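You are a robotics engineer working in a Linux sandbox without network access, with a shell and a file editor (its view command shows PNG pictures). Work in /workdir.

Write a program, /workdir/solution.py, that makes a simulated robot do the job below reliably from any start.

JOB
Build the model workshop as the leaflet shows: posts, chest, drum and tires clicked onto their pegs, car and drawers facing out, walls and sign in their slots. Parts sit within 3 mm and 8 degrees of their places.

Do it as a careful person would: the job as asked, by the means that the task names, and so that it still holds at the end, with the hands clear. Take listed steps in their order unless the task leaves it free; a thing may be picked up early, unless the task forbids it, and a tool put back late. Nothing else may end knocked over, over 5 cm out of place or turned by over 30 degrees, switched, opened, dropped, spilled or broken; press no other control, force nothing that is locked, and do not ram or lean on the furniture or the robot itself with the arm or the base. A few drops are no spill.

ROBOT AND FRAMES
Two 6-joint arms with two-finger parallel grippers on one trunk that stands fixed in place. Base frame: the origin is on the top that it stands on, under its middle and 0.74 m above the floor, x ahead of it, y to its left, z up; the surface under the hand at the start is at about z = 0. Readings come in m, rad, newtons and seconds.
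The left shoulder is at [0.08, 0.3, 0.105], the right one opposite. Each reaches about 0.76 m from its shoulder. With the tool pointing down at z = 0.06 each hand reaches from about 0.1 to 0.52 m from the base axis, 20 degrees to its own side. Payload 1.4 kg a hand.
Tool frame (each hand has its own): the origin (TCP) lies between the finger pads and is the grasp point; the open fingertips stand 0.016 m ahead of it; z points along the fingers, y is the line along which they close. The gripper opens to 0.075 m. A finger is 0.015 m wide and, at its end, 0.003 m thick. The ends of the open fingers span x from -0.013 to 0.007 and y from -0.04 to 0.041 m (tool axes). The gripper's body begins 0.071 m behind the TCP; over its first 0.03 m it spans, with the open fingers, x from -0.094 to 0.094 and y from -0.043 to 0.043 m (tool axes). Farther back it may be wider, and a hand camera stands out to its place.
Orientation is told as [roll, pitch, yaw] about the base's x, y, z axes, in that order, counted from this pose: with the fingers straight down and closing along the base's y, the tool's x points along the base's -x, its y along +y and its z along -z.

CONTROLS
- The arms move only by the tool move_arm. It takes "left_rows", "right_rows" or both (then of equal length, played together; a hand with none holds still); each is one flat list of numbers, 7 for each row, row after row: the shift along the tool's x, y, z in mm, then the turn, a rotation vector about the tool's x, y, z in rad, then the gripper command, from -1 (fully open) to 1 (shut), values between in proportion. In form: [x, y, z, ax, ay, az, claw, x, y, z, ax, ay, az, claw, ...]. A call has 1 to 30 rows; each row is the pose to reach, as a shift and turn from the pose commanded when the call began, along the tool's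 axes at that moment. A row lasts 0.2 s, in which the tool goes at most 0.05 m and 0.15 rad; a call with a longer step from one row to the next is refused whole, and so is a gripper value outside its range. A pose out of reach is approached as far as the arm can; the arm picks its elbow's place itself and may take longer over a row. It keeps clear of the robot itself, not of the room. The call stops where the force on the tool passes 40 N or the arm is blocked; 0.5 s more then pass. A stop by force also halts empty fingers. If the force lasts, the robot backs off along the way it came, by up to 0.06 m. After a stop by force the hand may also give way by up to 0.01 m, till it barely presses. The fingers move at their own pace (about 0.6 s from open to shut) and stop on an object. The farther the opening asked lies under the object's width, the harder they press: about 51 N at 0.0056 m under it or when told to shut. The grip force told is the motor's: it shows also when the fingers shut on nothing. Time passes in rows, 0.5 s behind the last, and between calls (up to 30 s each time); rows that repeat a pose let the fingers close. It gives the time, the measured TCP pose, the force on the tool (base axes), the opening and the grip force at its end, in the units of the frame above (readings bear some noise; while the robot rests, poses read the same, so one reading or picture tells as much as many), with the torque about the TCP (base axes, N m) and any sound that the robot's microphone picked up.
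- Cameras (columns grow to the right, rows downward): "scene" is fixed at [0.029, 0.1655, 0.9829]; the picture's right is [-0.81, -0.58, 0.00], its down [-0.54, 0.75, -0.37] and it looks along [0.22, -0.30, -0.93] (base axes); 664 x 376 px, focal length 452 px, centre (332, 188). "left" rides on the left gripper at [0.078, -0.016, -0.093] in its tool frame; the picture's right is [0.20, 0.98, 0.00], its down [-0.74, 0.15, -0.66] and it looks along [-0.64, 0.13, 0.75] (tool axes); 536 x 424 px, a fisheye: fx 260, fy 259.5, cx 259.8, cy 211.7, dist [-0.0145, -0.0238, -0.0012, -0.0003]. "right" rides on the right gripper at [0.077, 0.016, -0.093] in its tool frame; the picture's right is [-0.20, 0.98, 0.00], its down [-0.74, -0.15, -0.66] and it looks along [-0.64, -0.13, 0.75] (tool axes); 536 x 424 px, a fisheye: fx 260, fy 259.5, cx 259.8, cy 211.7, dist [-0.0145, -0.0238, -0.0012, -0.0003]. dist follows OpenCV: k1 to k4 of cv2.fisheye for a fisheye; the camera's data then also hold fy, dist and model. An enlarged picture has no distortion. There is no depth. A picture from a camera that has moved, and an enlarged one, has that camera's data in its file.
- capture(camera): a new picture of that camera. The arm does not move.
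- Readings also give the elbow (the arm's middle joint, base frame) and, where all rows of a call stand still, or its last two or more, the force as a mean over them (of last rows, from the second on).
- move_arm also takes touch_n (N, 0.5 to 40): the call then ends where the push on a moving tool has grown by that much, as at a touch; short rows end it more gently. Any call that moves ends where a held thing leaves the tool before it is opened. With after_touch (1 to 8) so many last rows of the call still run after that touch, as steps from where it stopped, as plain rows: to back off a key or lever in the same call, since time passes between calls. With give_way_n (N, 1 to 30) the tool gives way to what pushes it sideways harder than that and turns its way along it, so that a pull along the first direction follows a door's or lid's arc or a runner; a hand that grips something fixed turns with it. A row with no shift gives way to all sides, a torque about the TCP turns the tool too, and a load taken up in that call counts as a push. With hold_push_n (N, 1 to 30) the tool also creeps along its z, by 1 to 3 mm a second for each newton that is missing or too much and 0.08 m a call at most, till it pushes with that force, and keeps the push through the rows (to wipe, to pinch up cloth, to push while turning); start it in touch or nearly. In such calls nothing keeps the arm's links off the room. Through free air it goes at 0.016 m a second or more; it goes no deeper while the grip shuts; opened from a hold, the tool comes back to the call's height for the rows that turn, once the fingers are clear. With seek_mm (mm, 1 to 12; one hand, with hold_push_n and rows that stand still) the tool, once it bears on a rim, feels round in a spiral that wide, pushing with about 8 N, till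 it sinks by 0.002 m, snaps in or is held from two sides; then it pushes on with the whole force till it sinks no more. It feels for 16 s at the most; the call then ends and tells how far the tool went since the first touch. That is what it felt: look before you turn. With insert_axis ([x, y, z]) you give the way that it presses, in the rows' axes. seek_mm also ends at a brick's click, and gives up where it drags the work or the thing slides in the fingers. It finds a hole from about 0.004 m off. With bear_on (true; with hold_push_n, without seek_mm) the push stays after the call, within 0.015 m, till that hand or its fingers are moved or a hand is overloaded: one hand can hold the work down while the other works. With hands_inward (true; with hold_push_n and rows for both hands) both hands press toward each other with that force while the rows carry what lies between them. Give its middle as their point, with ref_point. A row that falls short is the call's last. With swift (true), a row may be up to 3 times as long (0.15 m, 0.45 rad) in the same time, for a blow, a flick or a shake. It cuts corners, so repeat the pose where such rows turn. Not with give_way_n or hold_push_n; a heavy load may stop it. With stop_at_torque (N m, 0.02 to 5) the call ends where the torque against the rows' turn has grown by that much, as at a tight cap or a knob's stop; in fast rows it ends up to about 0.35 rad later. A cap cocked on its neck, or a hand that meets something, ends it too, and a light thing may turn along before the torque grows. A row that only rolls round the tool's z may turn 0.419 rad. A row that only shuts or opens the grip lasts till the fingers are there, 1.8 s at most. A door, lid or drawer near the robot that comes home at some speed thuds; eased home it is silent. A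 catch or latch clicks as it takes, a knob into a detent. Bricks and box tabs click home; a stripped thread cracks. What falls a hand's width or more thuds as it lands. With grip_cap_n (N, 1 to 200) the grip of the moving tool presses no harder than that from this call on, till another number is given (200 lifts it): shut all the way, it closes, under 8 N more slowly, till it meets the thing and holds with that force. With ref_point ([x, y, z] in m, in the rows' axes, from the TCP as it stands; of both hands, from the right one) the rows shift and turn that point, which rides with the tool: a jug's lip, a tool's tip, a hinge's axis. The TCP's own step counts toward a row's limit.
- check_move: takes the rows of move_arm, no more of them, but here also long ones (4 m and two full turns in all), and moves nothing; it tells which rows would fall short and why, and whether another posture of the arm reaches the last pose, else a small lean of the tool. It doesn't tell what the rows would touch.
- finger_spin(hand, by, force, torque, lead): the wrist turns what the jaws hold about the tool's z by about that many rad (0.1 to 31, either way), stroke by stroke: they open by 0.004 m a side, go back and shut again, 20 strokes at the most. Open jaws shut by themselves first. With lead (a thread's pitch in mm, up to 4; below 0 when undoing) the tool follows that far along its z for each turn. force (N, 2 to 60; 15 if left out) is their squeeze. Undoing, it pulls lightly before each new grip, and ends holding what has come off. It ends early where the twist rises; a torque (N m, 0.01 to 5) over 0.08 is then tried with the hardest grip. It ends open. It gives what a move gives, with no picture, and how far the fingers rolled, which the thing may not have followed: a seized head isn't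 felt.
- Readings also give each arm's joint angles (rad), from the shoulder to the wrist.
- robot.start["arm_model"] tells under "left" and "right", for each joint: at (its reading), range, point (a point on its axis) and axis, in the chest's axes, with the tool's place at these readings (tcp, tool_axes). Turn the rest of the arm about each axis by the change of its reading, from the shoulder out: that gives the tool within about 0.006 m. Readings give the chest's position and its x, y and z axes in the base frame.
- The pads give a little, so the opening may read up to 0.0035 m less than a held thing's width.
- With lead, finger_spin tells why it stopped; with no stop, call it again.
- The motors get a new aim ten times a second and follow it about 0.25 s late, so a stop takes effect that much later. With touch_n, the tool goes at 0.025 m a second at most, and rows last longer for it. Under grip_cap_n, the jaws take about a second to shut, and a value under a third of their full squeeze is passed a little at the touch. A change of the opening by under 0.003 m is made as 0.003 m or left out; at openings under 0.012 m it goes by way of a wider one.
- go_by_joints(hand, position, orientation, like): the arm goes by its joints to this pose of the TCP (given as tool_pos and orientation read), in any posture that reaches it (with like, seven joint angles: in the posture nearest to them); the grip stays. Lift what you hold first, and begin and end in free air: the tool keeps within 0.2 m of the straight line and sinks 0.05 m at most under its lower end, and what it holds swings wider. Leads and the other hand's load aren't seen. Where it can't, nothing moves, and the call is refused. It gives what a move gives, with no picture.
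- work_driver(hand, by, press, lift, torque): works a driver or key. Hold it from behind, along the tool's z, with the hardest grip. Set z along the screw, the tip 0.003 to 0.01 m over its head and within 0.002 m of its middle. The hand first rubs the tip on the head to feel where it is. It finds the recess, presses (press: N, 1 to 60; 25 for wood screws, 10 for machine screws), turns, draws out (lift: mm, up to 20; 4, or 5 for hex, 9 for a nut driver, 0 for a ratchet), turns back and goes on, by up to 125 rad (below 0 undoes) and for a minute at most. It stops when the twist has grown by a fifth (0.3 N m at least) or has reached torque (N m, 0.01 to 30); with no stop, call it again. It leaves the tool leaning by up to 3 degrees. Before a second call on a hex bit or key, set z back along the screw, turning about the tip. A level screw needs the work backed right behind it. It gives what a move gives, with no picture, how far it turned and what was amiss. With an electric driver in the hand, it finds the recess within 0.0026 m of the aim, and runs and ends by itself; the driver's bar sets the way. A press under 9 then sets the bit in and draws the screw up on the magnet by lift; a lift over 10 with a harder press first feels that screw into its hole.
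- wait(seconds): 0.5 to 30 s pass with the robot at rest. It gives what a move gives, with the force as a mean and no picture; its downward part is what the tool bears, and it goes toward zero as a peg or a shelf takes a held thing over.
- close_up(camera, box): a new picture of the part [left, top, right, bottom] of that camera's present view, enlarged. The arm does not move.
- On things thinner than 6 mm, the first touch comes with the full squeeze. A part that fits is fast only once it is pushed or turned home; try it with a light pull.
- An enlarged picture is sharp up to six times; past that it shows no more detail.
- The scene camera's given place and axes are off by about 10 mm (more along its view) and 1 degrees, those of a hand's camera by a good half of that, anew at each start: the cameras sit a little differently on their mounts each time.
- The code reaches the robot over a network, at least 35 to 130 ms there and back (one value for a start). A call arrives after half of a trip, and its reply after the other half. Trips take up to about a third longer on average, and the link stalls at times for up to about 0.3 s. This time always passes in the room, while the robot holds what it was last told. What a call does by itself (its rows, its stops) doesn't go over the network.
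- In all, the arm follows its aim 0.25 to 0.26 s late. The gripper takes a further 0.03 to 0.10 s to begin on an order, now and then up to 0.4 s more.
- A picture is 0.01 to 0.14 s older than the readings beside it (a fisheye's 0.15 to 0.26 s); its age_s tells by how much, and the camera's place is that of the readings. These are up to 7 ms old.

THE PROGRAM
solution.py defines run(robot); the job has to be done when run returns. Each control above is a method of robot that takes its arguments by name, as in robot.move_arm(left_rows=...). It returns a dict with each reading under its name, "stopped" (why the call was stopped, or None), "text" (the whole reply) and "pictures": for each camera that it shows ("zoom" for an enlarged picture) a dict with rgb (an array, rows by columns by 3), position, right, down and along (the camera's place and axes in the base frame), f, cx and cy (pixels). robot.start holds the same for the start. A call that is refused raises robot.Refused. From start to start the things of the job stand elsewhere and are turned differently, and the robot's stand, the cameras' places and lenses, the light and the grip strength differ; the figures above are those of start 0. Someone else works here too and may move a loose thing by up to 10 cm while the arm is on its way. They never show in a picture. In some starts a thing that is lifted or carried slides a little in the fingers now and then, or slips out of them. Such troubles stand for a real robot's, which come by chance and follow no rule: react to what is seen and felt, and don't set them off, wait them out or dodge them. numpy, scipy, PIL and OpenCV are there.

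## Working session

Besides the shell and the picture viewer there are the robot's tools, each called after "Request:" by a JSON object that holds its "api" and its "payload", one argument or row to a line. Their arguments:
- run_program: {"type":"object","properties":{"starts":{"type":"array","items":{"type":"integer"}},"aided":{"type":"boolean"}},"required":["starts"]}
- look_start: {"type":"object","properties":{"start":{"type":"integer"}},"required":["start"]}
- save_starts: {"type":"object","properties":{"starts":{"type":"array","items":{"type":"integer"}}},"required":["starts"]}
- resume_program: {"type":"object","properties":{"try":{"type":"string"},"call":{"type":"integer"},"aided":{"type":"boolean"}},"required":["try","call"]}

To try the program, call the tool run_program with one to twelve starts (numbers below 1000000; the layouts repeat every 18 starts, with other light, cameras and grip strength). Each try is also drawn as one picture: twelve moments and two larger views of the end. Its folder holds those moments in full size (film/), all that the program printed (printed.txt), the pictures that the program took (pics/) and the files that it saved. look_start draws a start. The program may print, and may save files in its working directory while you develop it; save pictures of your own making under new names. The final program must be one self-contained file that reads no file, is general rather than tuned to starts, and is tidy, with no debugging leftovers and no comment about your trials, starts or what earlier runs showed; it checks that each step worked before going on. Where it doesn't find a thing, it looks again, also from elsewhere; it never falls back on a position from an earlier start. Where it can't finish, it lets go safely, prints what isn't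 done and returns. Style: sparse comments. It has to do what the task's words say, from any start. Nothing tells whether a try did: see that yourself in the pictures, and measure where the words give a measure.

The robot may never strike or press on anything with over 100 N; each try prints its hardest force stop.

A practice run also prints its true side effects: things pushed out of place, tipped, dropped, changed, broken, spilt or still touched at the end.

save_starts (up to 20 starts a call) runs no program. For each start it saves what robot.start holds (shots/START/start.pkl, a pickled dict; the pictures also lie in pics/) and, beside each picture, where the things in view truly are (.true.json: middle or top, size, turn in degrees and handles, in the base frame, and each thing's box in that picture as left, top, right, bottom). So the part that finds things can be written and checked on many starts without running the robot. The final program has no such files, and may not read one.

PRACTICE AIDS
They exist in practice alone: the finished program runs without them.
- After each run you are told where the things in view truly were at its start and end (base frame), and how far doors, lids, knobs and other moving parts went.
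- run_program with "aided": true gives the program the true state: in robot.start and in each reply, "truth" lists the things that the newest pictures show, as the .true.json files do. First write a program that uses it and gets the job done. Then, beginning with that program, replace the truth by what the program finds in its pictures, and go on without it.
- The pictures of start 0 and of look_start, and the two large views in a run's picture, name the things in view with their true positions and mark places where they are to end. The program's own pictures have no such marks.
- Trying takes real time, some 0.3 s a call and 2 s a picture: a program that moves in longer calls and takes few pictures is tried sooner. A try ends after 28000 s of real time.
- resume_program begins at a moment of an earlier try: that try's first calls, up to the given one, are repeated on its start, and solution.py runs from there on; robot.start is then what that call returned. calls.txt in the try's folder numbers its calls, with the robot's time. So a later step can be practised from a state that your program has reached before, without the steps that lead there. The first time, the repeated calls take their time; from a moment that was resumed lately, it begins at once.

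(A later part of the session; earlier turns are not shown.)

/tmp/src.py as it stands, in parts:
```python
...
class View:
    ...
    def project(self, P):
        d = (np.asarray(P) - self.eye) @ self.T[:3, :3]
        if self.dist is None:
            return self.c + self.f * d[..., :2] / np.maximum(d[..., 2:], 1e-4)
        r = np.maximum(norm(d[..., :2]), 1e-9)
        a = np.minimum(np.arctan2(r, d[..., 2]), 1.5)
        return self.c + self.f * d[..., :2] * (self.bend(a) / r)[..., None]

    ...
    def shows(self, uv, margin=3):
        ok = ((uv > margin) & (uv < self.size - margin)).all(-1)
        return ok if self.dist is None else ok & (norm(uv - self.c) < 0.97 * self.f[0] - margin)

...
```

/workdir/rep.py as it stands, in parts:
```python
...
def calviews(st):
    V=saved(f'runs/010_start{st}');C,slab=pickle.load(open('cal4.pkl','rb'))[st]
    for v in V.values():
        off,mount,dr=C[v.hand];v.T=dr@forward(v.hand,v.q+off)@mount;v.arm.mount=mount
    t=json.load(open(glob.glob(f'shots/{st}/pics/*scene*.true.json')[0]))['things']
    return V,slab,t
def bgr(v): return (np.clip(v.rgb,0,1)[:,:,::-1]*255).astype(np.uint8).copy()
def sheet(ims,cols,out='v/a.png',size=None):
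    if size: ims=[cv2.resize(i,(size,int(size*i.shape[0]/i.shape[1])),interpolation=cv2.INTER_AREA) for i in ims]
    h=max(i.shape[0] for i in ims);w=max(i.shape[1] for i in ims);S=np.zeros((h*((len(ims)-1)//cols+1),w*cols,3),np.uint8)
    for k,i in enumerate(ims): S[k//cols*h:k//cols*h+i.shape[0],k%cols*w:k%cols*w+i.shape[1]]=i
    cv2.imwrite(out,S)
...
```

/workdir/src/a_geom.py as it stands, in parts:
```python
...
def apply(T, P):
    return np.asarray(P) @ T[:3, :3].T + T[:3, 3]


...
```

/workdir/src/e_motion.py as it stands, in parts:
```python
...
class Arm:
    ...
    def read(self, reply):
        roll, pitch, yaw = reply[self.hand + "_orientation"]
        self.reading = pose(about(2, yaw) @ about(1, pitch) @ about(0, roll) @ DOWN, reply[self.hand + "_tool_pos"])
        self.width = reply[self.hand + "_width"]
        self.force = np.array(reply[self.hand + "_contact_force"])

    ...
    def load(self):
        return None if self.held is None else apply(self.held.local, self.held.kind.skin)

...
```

View /workdir/start0/pics/000_scene.png

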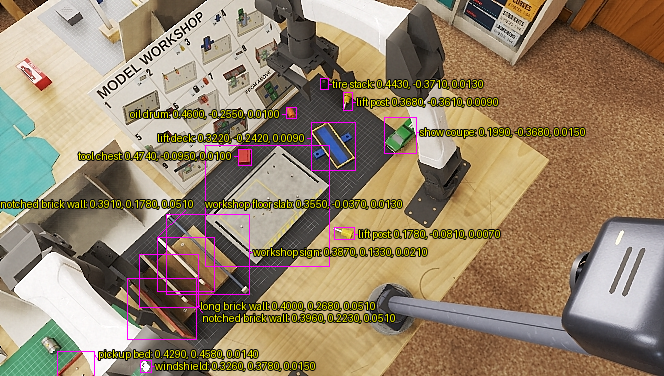

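View /workdir/v/sc0.png

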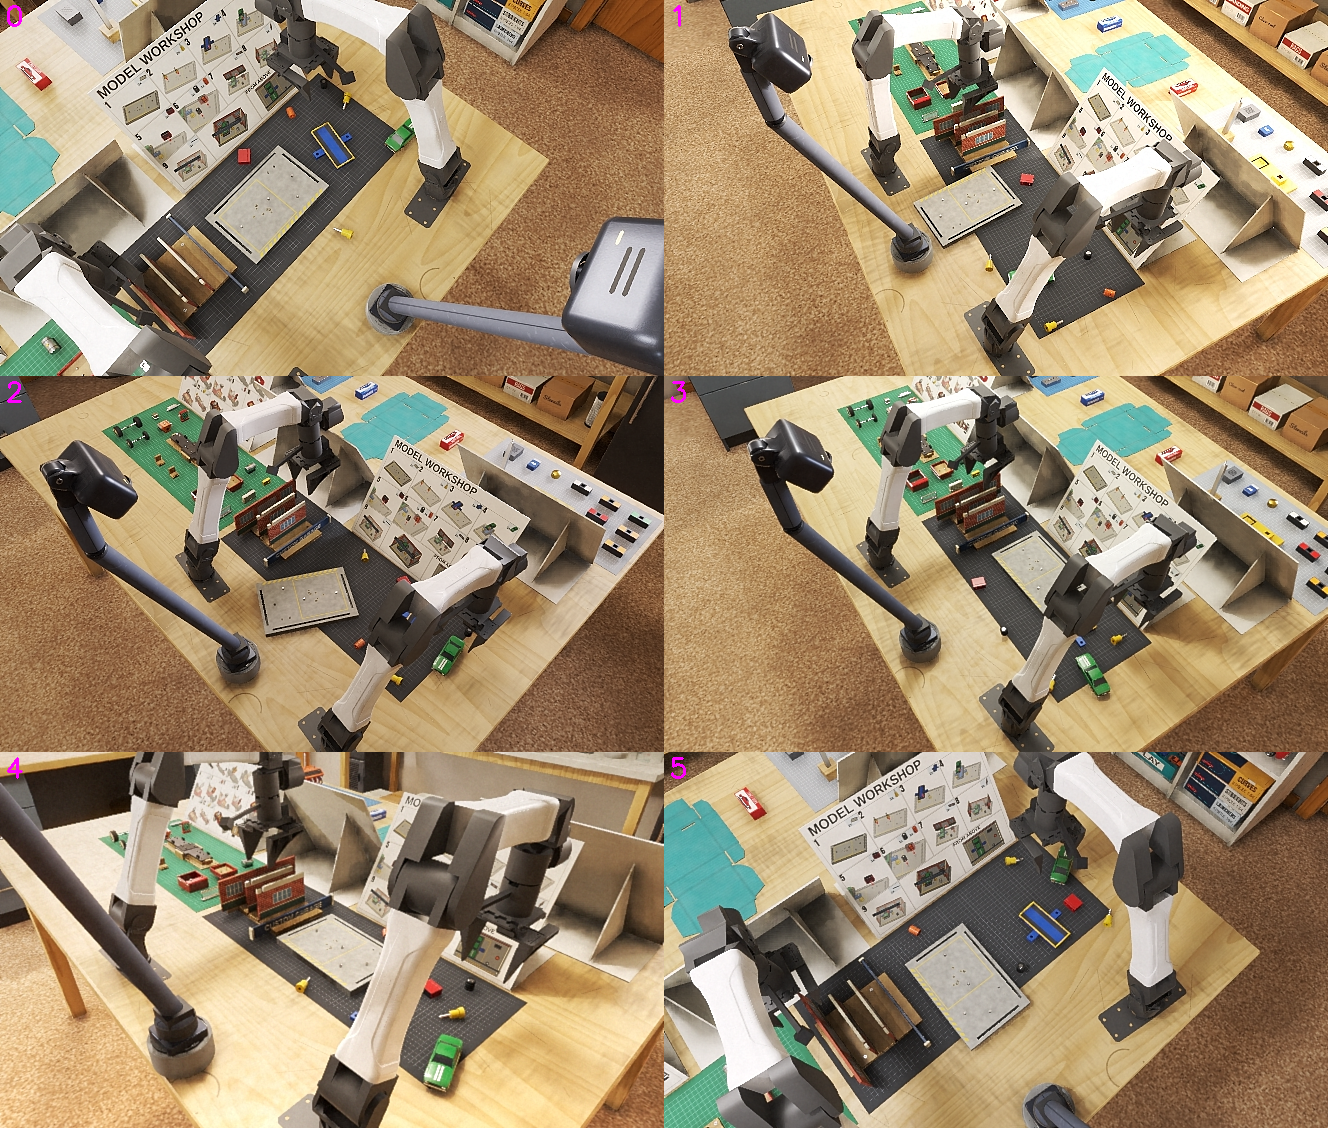

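```bash
cd /workdir && cat runs/010_start0/printed.txt | head -30; python3 - <<'E'
import json,glob
d=json.load(open(glob.glob('shots/0/pics/*scene*.true.json')[0]))
for t in d['things']: print(t)
print([k for k in d])
E
tail -5 runs/010_start0/calls.txt; cat refine.py | head -30
```

```text
right 45.7 misfit 34 [] [ 0.14  0.37  0.03  0.96 -2.05  1.27] [ 3.31 -3.32  2.74 -0.04  0.28  0.23] [ 0.347 -0.03   0.019] -93.61757012654213
left 82.9 misfit 69 [] [0.2  0.32 0.21 0.71 0.97 0.66] [ 3.06  0.07 -8.67 -0.08  0.05 -0.08] [ 0.351 -0.035  0.018] -94.41827298922472
[{'name': 'workshop floor slab', 'centre': [0.355, -0.037, 0.013], 'size': [0.24, 0.16, 0.023], 'yaw': -95.0, 'tilt': 0, 'foot_top_z': [0.002, 0.025]}] 67.95051574707031
noview tire
noview drum
noview chest
207.3957598209381 278.5
{'name': 'workshop floor slab', 'centre': [0.355, -0.037, 0.013], 'size': [0.24, 0.16, 0.023], 'yaw': -95.0, 'tilt': 0, 'foot_top_z': [0.002, 0.025], 'box': [205, 145, 329, 266]}
{'name': 'long brick wall', 'centre': [0.4, 0.268, 0.051], 'size': [0.225, 0.005, 0.09], 'yaw': -6.0, 'tilt': 0, 'foot_top_z': [0.007, 0.096], 'box': [127, 278, 196, 339]}
{'name': 'notched brick wall', 'centre': [0.396, 0.223, 0.051], 'size': [0.136, 0.005, 0.09], 'yaw': -6.0, 'tilt': 0, 'foot_top_z': [0.007, 0.096], 'box': [139, 254, 198, 307]}
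{'name': 'notched brick wall', 'centre': [0.391, 0.178, 0.051], 'size': [0.136, 0.005, 0.09], 'yaw': -6.0, 'tilt': 0, 'foot_top_z': [0.007, 0.096], 'box': [157, 237, 214, 291]}
{'name': 'workshop sign', 'centre': [0.387, 0.133, 0.021], 'size': [0.244, 0.012, 0.028], 'yaw': -6.0, 'tilt': 0, 'foot_top_z': [0.007, 0.035], 'box': [166, 214, 249, 294]}
{'name': 'lift deck', 'centre': [0.322, -0.242, 0.009], 'size': [0.102, 0.116, 0.015], 'yaw': -111.0, 'tilt': 0, 'foot_top_z': [0.002, 0.017], 'box': [311, 122, 355, 170]}
{'name': 'show coupe', 'centre': [0.199, -0.368, 0.015], 'size': [0.105, 0.04, 0.029], 'yaw': -98.0, 'tilt': 1, 'foot_top_z': [0.0, 0.031], 'box': [384, 117, 416, 153]}
{'name': 'lift post', 'centre': [0.178, -0.081, 0.007], 'size': [0.018, 0.018, 0.044], 'yaw': 13.0, 'tilt': 98, 'foot_top_z': [-0.005, 0.019], 'box': [334, 227, 354, 239]}
{'name': 'lift post', 'centre': [0.368, -0.361, 0.009], 'size': [0.018, 0.018, 0.044], 'yaw': 112.0, 'tilt': 98, 'foot_top_z': [-0.003, 0.021], 'box': [343, 92, 352, 110]}
{'name': 'tool chest', 'centre': [0.474, -0.095, 0.01], 'size': [0.034, 0.016, 0.028], 'yaw': 129.0, 'tilt': 90, 'foot_top_z': [0.002, 0.018], 'box': [238, 149, 251, 165]}
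{'name': 'oil drum', 'centre': [0.46, -0.255, 0.01], 'size': [0.016, 0.016, 0.023], 'yaw': 149.0, 'tilt': 90, 'foot_top_z': [0.002, 0.018], 'box': [286, 107, 296, 118]}
{'name': 'tire stack', 'centre': [0.443, -0.371, 0.013], 'size': [0.019, 0.019, 0.022], 'yaw': 31.0, 'tilt': 0, 'foot_top_z': [0.002, 0.024], 'box': [320, 78, 328, 89]}
{'name': 'dashboard', 'centre': [0.421, 0.374, 0.017], 'size': [0.02, 0.046, 0.031], 'yaw': -96.0, 'tilt': 0, 'foot_top_z': [0.002, 0.033]}
{'name': 'windshield', 'centre': [0.326, 0.378, 0.015], 'size': [0.01, 0.052, 0.027], 'yaw': -96.0, 'tilt': 0, 'foot_top_z': [0.002, 0.029], 'box': [140, 360, 151, 372]}
{'name': 'push bar', 'centre': [0.507, 0.38, 0.01], 'size': [0.01, 0.026, 0.016], 'yaw': -96.0, 'tilt': 0, 'foot_top_z': [0.002, 0.018]}
{'name': 'pickup bed', 'centre': [0.429, 0.458, 0.014], 'size': [0.062, 0.054, 0.025], 'yaw': -96.0, 'tilt': 0, 'foot_top_z': [0.002, 0.027], 'box': [57, 351, 94, 376]}
['time_s', 'things']
128 269.9 s move_arm
129 270.0 s close_up
130 275.9 s move_arm
131 278.5 s move_arm
132 278.6 s close_up
from rep import *
from scipy.sparse import lil_matrix
def near_on(A,B,L):
    d=B-A;t=np.clip(((L[:,None]-A)*d).sum(-1)/(d*d).sum(-1),0,1);P=A+t[...,None]*d
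    k=norm(P-L[:,None]).argmin(1);return P[np.arange(len(L)),k]
def refine(build,p,inst,rounds=4,fixed=(),sig=1.0,reach=8,vs=(1.0,0.15)):
    """inst: list of (T0,cov,views,blockers)"""
    p=dict(p);names=[k for k in p if k not in fixed];p0=np.array([p[k] for k in names])
    Ts=[]
    for T0,cov,views,bl in inst:
        f=fit(build(p),T0,cov,views,bl,(60,40,25,12,6));Ts.append([f.T]+[fit(build(p),f.T,spread(*vs),[v],bl+hand_screens(v),(14,6)).T for v in views])
    for it in range(rounds):
        sh=build(p);alts=[build({**p,k:p[k]+0.05}) for k in names]
        n=len(names);N=n+6*sum(len(t) for t in Ts);H=np.zeros((N,N));g=np.zeros(N)
        H[:n,:n]=np.eye(n)/sig**2;g[:n]=(p0-[p[k] for k in names])/sig**2
        o=n;fits=[];sq=[]
        for (T0,cov,views,bl),tt in zip(inst,Ts):
            I=inv(cov);H[o:o+6,o:o+6]+=I;g[o:o+6]-=I@delta(T0,tt[0]);m=o;o+=6
            for v,T in zip(views,tt[1:]):
                I=inv(spread(*vs));a,b=slice(o,o+6),slice(m,m+6);d=delta(tt[0],T)
                H[a,a]+=I;H[b,b]+=I;H[a,b]-=I;H[b,a]-=I;g[a]-=I@d;g[b]+=I@d
                c=Contour(sh,T,v,bl+hand_screens(v),4.0)
                if len(c.uv)>5:
                    r=max(reach*(1-it/rounds),3);c.scan(r);goal,sure=c.peaks(np.zeros(len(c.uv)),max(r/2,1.5));c.miss=goal;c.backed=sure*ramp(abs(goal),2.2,1.2)
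                    w=0.3*c.weight*sure/(1+(goal/max(r/2.5,1.2))**2)**2
                    J=np.zeros((len(goal),N));J[:,a]=c.slopes(T);eye=apply(inv(T),v.eye)
                    for k,s in enumerate(alts):
                        A,B=s.edges(eye)[:2];L=near_on(A,B,c.local);ok=norm(L-c.local)<0.25e-3
                        J[:,k]=ok*((v.project(apply(T,L))-c.uv)*c.n).sum(1)/0.05
                    H+=J.T@(J*w[:,None]);g+=J.T@(w*goal);fits.append((v,Fit(T,c.weight@c.backed/c.weight.sum(),contours=[c])));sq.append(np.median(abs(goal[sure>0.5])))
```

```bash
cd /workdir && cat > t22.py <<'E'
from rep import *
ims=[]
for st in (13,7,0):
    V,slab,t=calviews(st)
    for n,v in V.items():
        if n[:4] in('drum','ches'):
            im=bgr(v);cv2.putText(im,f'{st} {n}',(3,30),0,1,(255,255,0),2);ims.append(im)
print(len(ims));sheet(ims,5,'v/a.png',380)
E
python3 t22.py
```

```text
10
```

View /workdir/v/a.png

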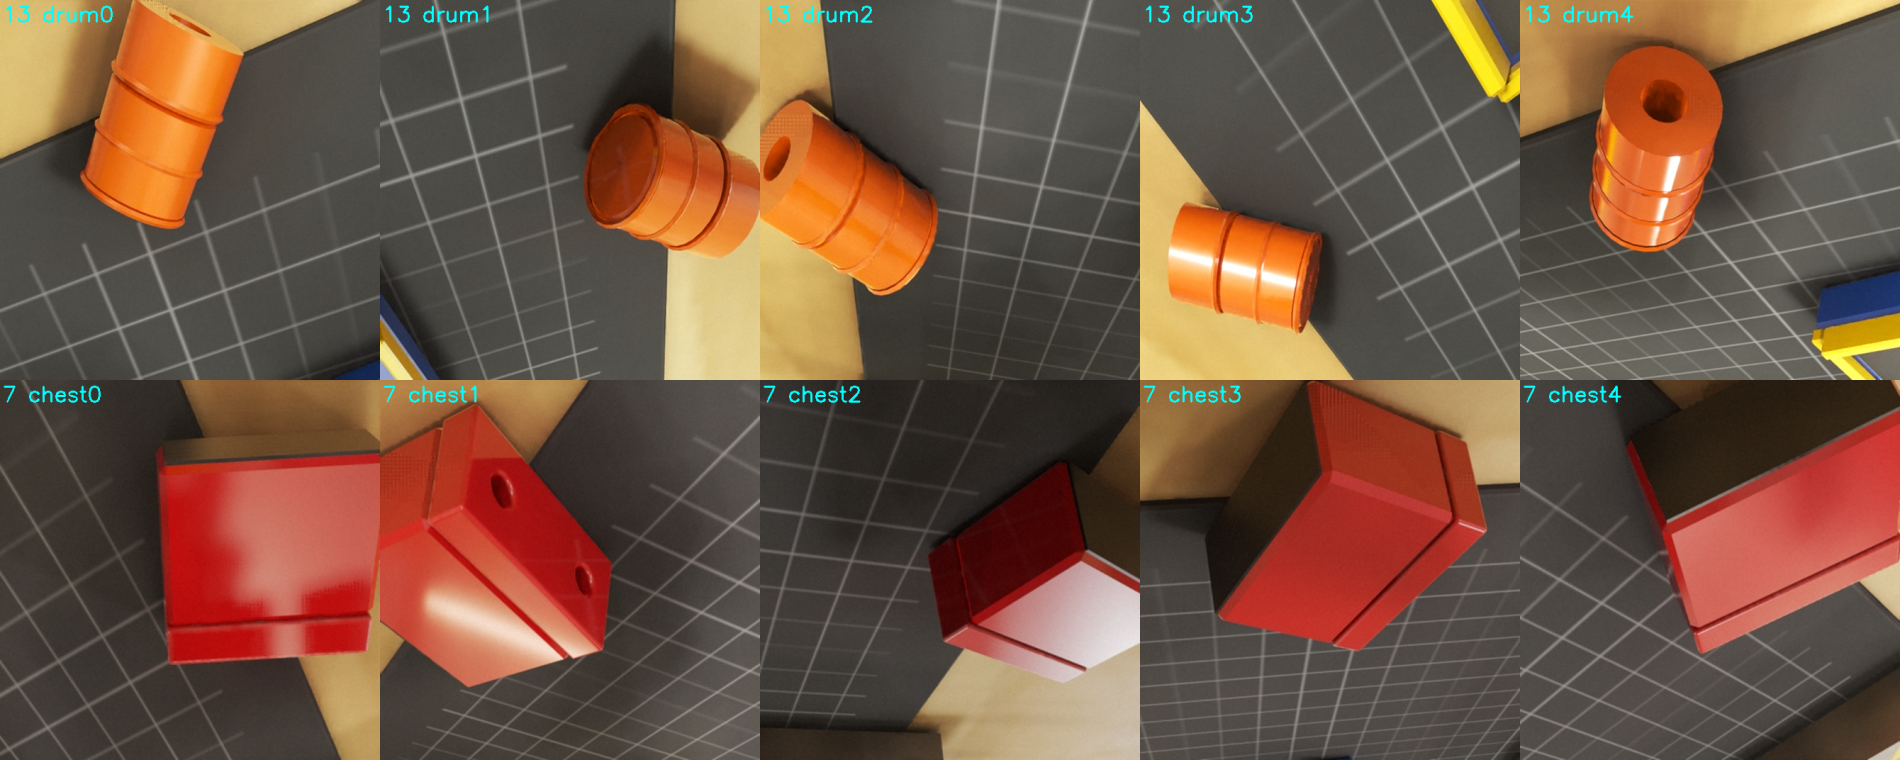

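```bash
cd /workdir && cat > t22.py <<'E'
from rep import *
ims=[]
for st in (13,7,0):
    V,slab,t=calviews(st)
    for n,v in V.items():
        if n[:4] in('tire',):
            im=bgr(v);cv2.putText(im,f'{st} {n}',(3,30),0,1,(255,255,0),2);ims.append(im)
        if n[:4]=='slab':
            P=apply(slab,np.c_[np.random.uniform(-.09,.09,500),np.random.uniform(-.06,.05,500),np.zeros(500)])
            uv=v.project(P);ok=v.shows(uv);c=np.median(v.read('smooth',uv[ok]),0);print(st,n,c,c/c.mean())
for st in (0,1,2,3,4,5):
    ims.append(cv2.imread(f'shots/{st}/pics/000_right.png'))
print(len(ims));sheet(ims,4,'v/a.png',450)
E
python3 t22.py; python3 - <<'E'
import json,glob
for st in range(18):
    T={}
    for f in glob.glob(f'/workdir/shots/{st}/pics/*.true.json'):
        for x in json.load(open(f))['things']: T[x['name']+str(x['centre'])]=x
    print(st,*[f"{x['name'].split()[-1]}({x['centre'][0]:.2f},{x['centre'][1]:.2f},{x['yaw']:.0f},{x['tilt']})" for x in T.values() if any(k in x['name'] for k in('long','slab','sign','post','drum','chest','stack','deck','coupe'))])
E
```

```text
13 slableft0 [0.53  0.479 0.367] [1.156 1.044 0.8  ]
13 slableft1 [0.572 0.523 0.412] [1.139 1.041 0.82 ]
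13 slableft2 [0.76  0.722 0.629] [1.08  1.026 0.894]
13 slableft3 [0.619 0.57  0.461] [1.125 1.037 0.839]
13 slabright0 [0.85  0.841 0.761] [1.039 1.029 0.931]
13 slabright1 [0.801 0.789 0.703] [1.048 1.032 0.92 ]
13 slabright2 [0.592 0.56  0.461] [1.102 1.041 0.857]
13 slabright3 [0.802 0.794 0.717] [1.04 1.03 0.93]
7 slableft0 [0.786 0.768 0.7  ] [1.046 1.022 0.932]
7 slableft1 [0.762 0.742 0.675] [1.049 1.022 0.929]
7 slableft2 [0.63  0.59  0.492] [1.103 1.034 0.862]
7 slableft3 [0.705 0.678 0.609] [1.062 1.021 0.917]
7 slabright0 [0.735 0.7   0.638] [1.064 1.013 0.923]
7 slabright1 [0.739 0.702 0.641] [1.065 1.012 0.923]
7 slabright2 [0.773 0.732 0.667] [1.067 1.011 0.922]
7 slabright3 [0.728 0.686 0.617] [1.075 1.014 0.911]
0 slableft0 [0.629 0.588 0.49 ] [1.106 1.033 0.861]
0 slableft1 [0.544 0.508 0.428] [1.103 1.029 0.868]
0 slableft2 [0.681 0.65  0.578] [1.07  1.022 0.908]
0 slableft3 [0.717 0.695 0.637] [1.05  1.017 0.933]
0 slabright0 [0.706 0.68  0.637] [1.048 1.008 0.944]
0 slabright1 [0.765 0.733 0.677] [1.055 1.011 0.934]
0 slabright2 [0.735 0.704 0.652] [1.054 1.01  0.936]
0 slabright3 [0.591 0.545 0.459] [1.111 1.025 0.864]
16
0 slab(0.35,-0.04,-95,0) wall(0.40,0.27,-6,0) sign(0.39,0.13,-6,0) deck(0.32,-0.24,-111,0) coupe(0.20,-0.37,-98,1) post(0.18,-0.08,13,98) post(0.37,-0.36,112,98) chest(0.47,-0.10,129,90) drum(0.46,-0.26,149,90) stack(0.44,-0.37,31,0)
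1 slab(0.19,0.06,-179,0) wall(0.34,0.30,-4,0) sign(0.33,0.16,-4,0) deck(0.36,-0.14,-171,0) coupe(0.21,-0.21,-24,0) post(0.15,-0.12,146,95) post(0.19,-0.34,-6,98) chest(0.37,0.04,138,90) drum(0.34,-0.34,-51,90) stack(0.36,-0.23,130,0)
2 slab(0.23,0.05,157,0) wall(0.31,0.36,7,0) sign(0.33,0.23,7,0) deck(0.42,-0.17,-73,0) coupe(0.41,-0.29,-163,3) post(0.45,0.08,51,98) post(0.27,-0.25,-174,95) chest(0.47,-0.06,76,90) drum(0.26,-0.13,-173,90) stack(0.50,-0.27,-57,0)
3 slab(0.38,-0.01,-94,0) wall(0.38,0.31,-5,0) sign(0.36,0.18,-5,0) deck(0.32,-0.20,-100,0) coupe(0.28,-0.33,76,1) post(0.19,-0.28,24,98) post(0.40,-0.29,-6,98) chest(0.23,0.06,156,90) drum(0.43,-0.18,-60,90) stack(0.18,-0.10,-15,9)
4 slab(0.39,0.02,-95,0) wall(0.41,0.32,-3,0) sign(0.40,0.18,-3,0) deck(0.26,-0.19,-86,0) coupe(0.28,-0.32,-161,0) post(0.26,-0.01,23,98) post(0.38,-0.26,142,98) chest(0.41,-0.20,-103,90) drum(0.51,-0.01,-137,90) stack(0.48,-0.24,176,0)
5 slab(0.31,-0.01,-175,0) wall(0.34,0.28,7,0) sign(0.36,0.14,7,0) deck(0.33,-0.23,-79,0) coupe(0.43,-0.36,-52,1) post(0.51,-0.27,-36,95) post(0.26,-0.37,-144,95) chest(0.34,-0.32,9,90) drum(0.48,0.03,-154,90) stack(0.27,-0.13,-125,0)
6 slab(0.29,0.07,-168,0) wall(0.34,0.40,1,0) sign(0.34,0.27,1,0) deck(0.32,-0.13,-83,0) coupe(0.30,-0.26,-107,1) post(0.14,0.20,-17,98) post(0.46,0.07,-166,98) drum(0.39,-0.25,-75,98) stack(0.45,-0.12,112,0)
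7 slab(0.33,0.06,3,0) wall(0.35,0.37,2,0) sign(0.36,0.24,2,0) deck(0.40,-0.10,-84,0) coupe(0.39,-0.27,-32,0) post(0.48,0.08,-10,95) post(0.29,-0.18,-115,98) chest(0.22,-0.11,-24,92) drum(0.48,-0.01,72,90) stack(0.29,-0.25,-48,0)
8 slab(0.29,-0.01,1,0) wall(0.33,0.27,4,0) sign(0.34,0.14,4,0) deck(0.40,-0.18,-122,0) coupe(0.43,-0.37,57,1) post(0.20,-0.14,164,91) post(0.27,-0.32,63,98) chest(0.27,-0.22,-78,90) drum(0.35,-0.36,115,90) stack(0.27,-0.37,-57,0)
9 slab(0.29,0.02,-90,0) wall(0.33,0.33,-1,0) sign(0.33,0.37,-3,0) deck(0.31,-0.17,-91,0) coupe(0.33,-0.30,111,1) post(0.17,0.15,32,98) post(0.42,-0.25,31,95) chest(0.39,-0.16,-93,0) drum(0.43,-0.09,-93,90)
10 slab(0.38,-0.06,-92,0) wall(0.41,0.25,-5,0) sign(0.40,0.12,-5,0) deck(0.35,-0.28,-84,0) coupe(0.39,-0.39,171,0) post(0.25,0.03,169,95) post(0.22,-0.25,145,90) chest(0.46,-0.32,-22,90) drum(0.50,0.05,14,90) stack(0.24,-0.34,-172,0)
11 slab(0.28,-0.04,-162,0) wall(0.32,0.26,6,0) sign(0.34,0.12,6,0) deck(0.37,-0.24,-83,0) coupe(0.34,-0.38,147,0) post(0.47,-0.27,-61,98) post(0.22,-0.32,140,103) chest(0.45,0.00,75,90) drum(0.27,-0.23,-140,90) stack(0.29,-0.28,9,0)
12 slab(0.37,0.05,-85,0) wall(0.34,0.36,5,0) sign(0.47,0.12,-86,0) deck(0.40,-0.17,-62,0) coupe(0.37,-0.30,176,3) post(0.24,-0.07,-159,95) post(0.28,-0.17,173,95) chest(0.29,-0.24,42,90) drum(0.46,-0.28,106,90) stack(0.24,0.12,-37,0)
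13 slab(0.34,-0.03,-92,0) wall(0.38,0.27,0,0) sign(0.23,0.10,90,0) deck(0.34,-0.23,-84,0) coupe(0.39,-0.38,90,1) post(0.32,-0.40,-103,95) post(0.25,-0.35,1,98) chest(0.48,-0.21,65,90) drum(0.23,-0.26,48,90) stack(0.47,-0.27,-4,0)
14 slab(0.29,-0.04,176,0) wall(0.38,0.31,-3,0) sign(0.38,0.18,-3,0) deck(0.33,-0.20,-97,0) coupe(0.37,-0.34,-116,1) post(0.23,-0.21,115,95) post(0.28,-0.34,-123,90) chest(0.44,0.10,174,90) drum(0.47,-0.29,92,90) stack(0.21,-0.30,-100,0)
15 slab(0.34,0.10,-89,0) wall(0.35,0.38,0,0) sign(0.35,0.24,0,0) deck(0.32,-0.16,-84,0) coupe(0.21,-0.06,178,1) post(0.14,-0.12,25,98) post(0.45,-0.17,-2,95) chest(0.42,-0.09,-137,90) drum(0.24,0.02,93,90) stack(0.45,-0.03,173,0)
16 slab(0.24,0.04,-3,0) wall(0.40,0.32,-3,0) sign(0.39,0.18,-3,0) deck(0.33,-0.23,-95,0) coupe(0.46,-0.34,-65,1) post(0.18,-0.08,36,98) post(0.46,-0.13,135,98) chest(0.22,-0.20,101,86) drum(0.47,0.13,-165,90) stack(0.44,-0.02,-47,0)
17 slab(0.30,0.07,-179,0) wall(0.33,0.32,4,0) sign(0.34,0.19,4,0) deck(0.33,-0.18,-96,0) coupe(0.39,-0.33,54,1) post(0.24,-0.06,-135,98) post(0.29,-0.09,15,98) chest(0.47,0.02,107,90) drum(0.23,-0.21,176,90) stack(0.46,-0.19,-160,0)
```

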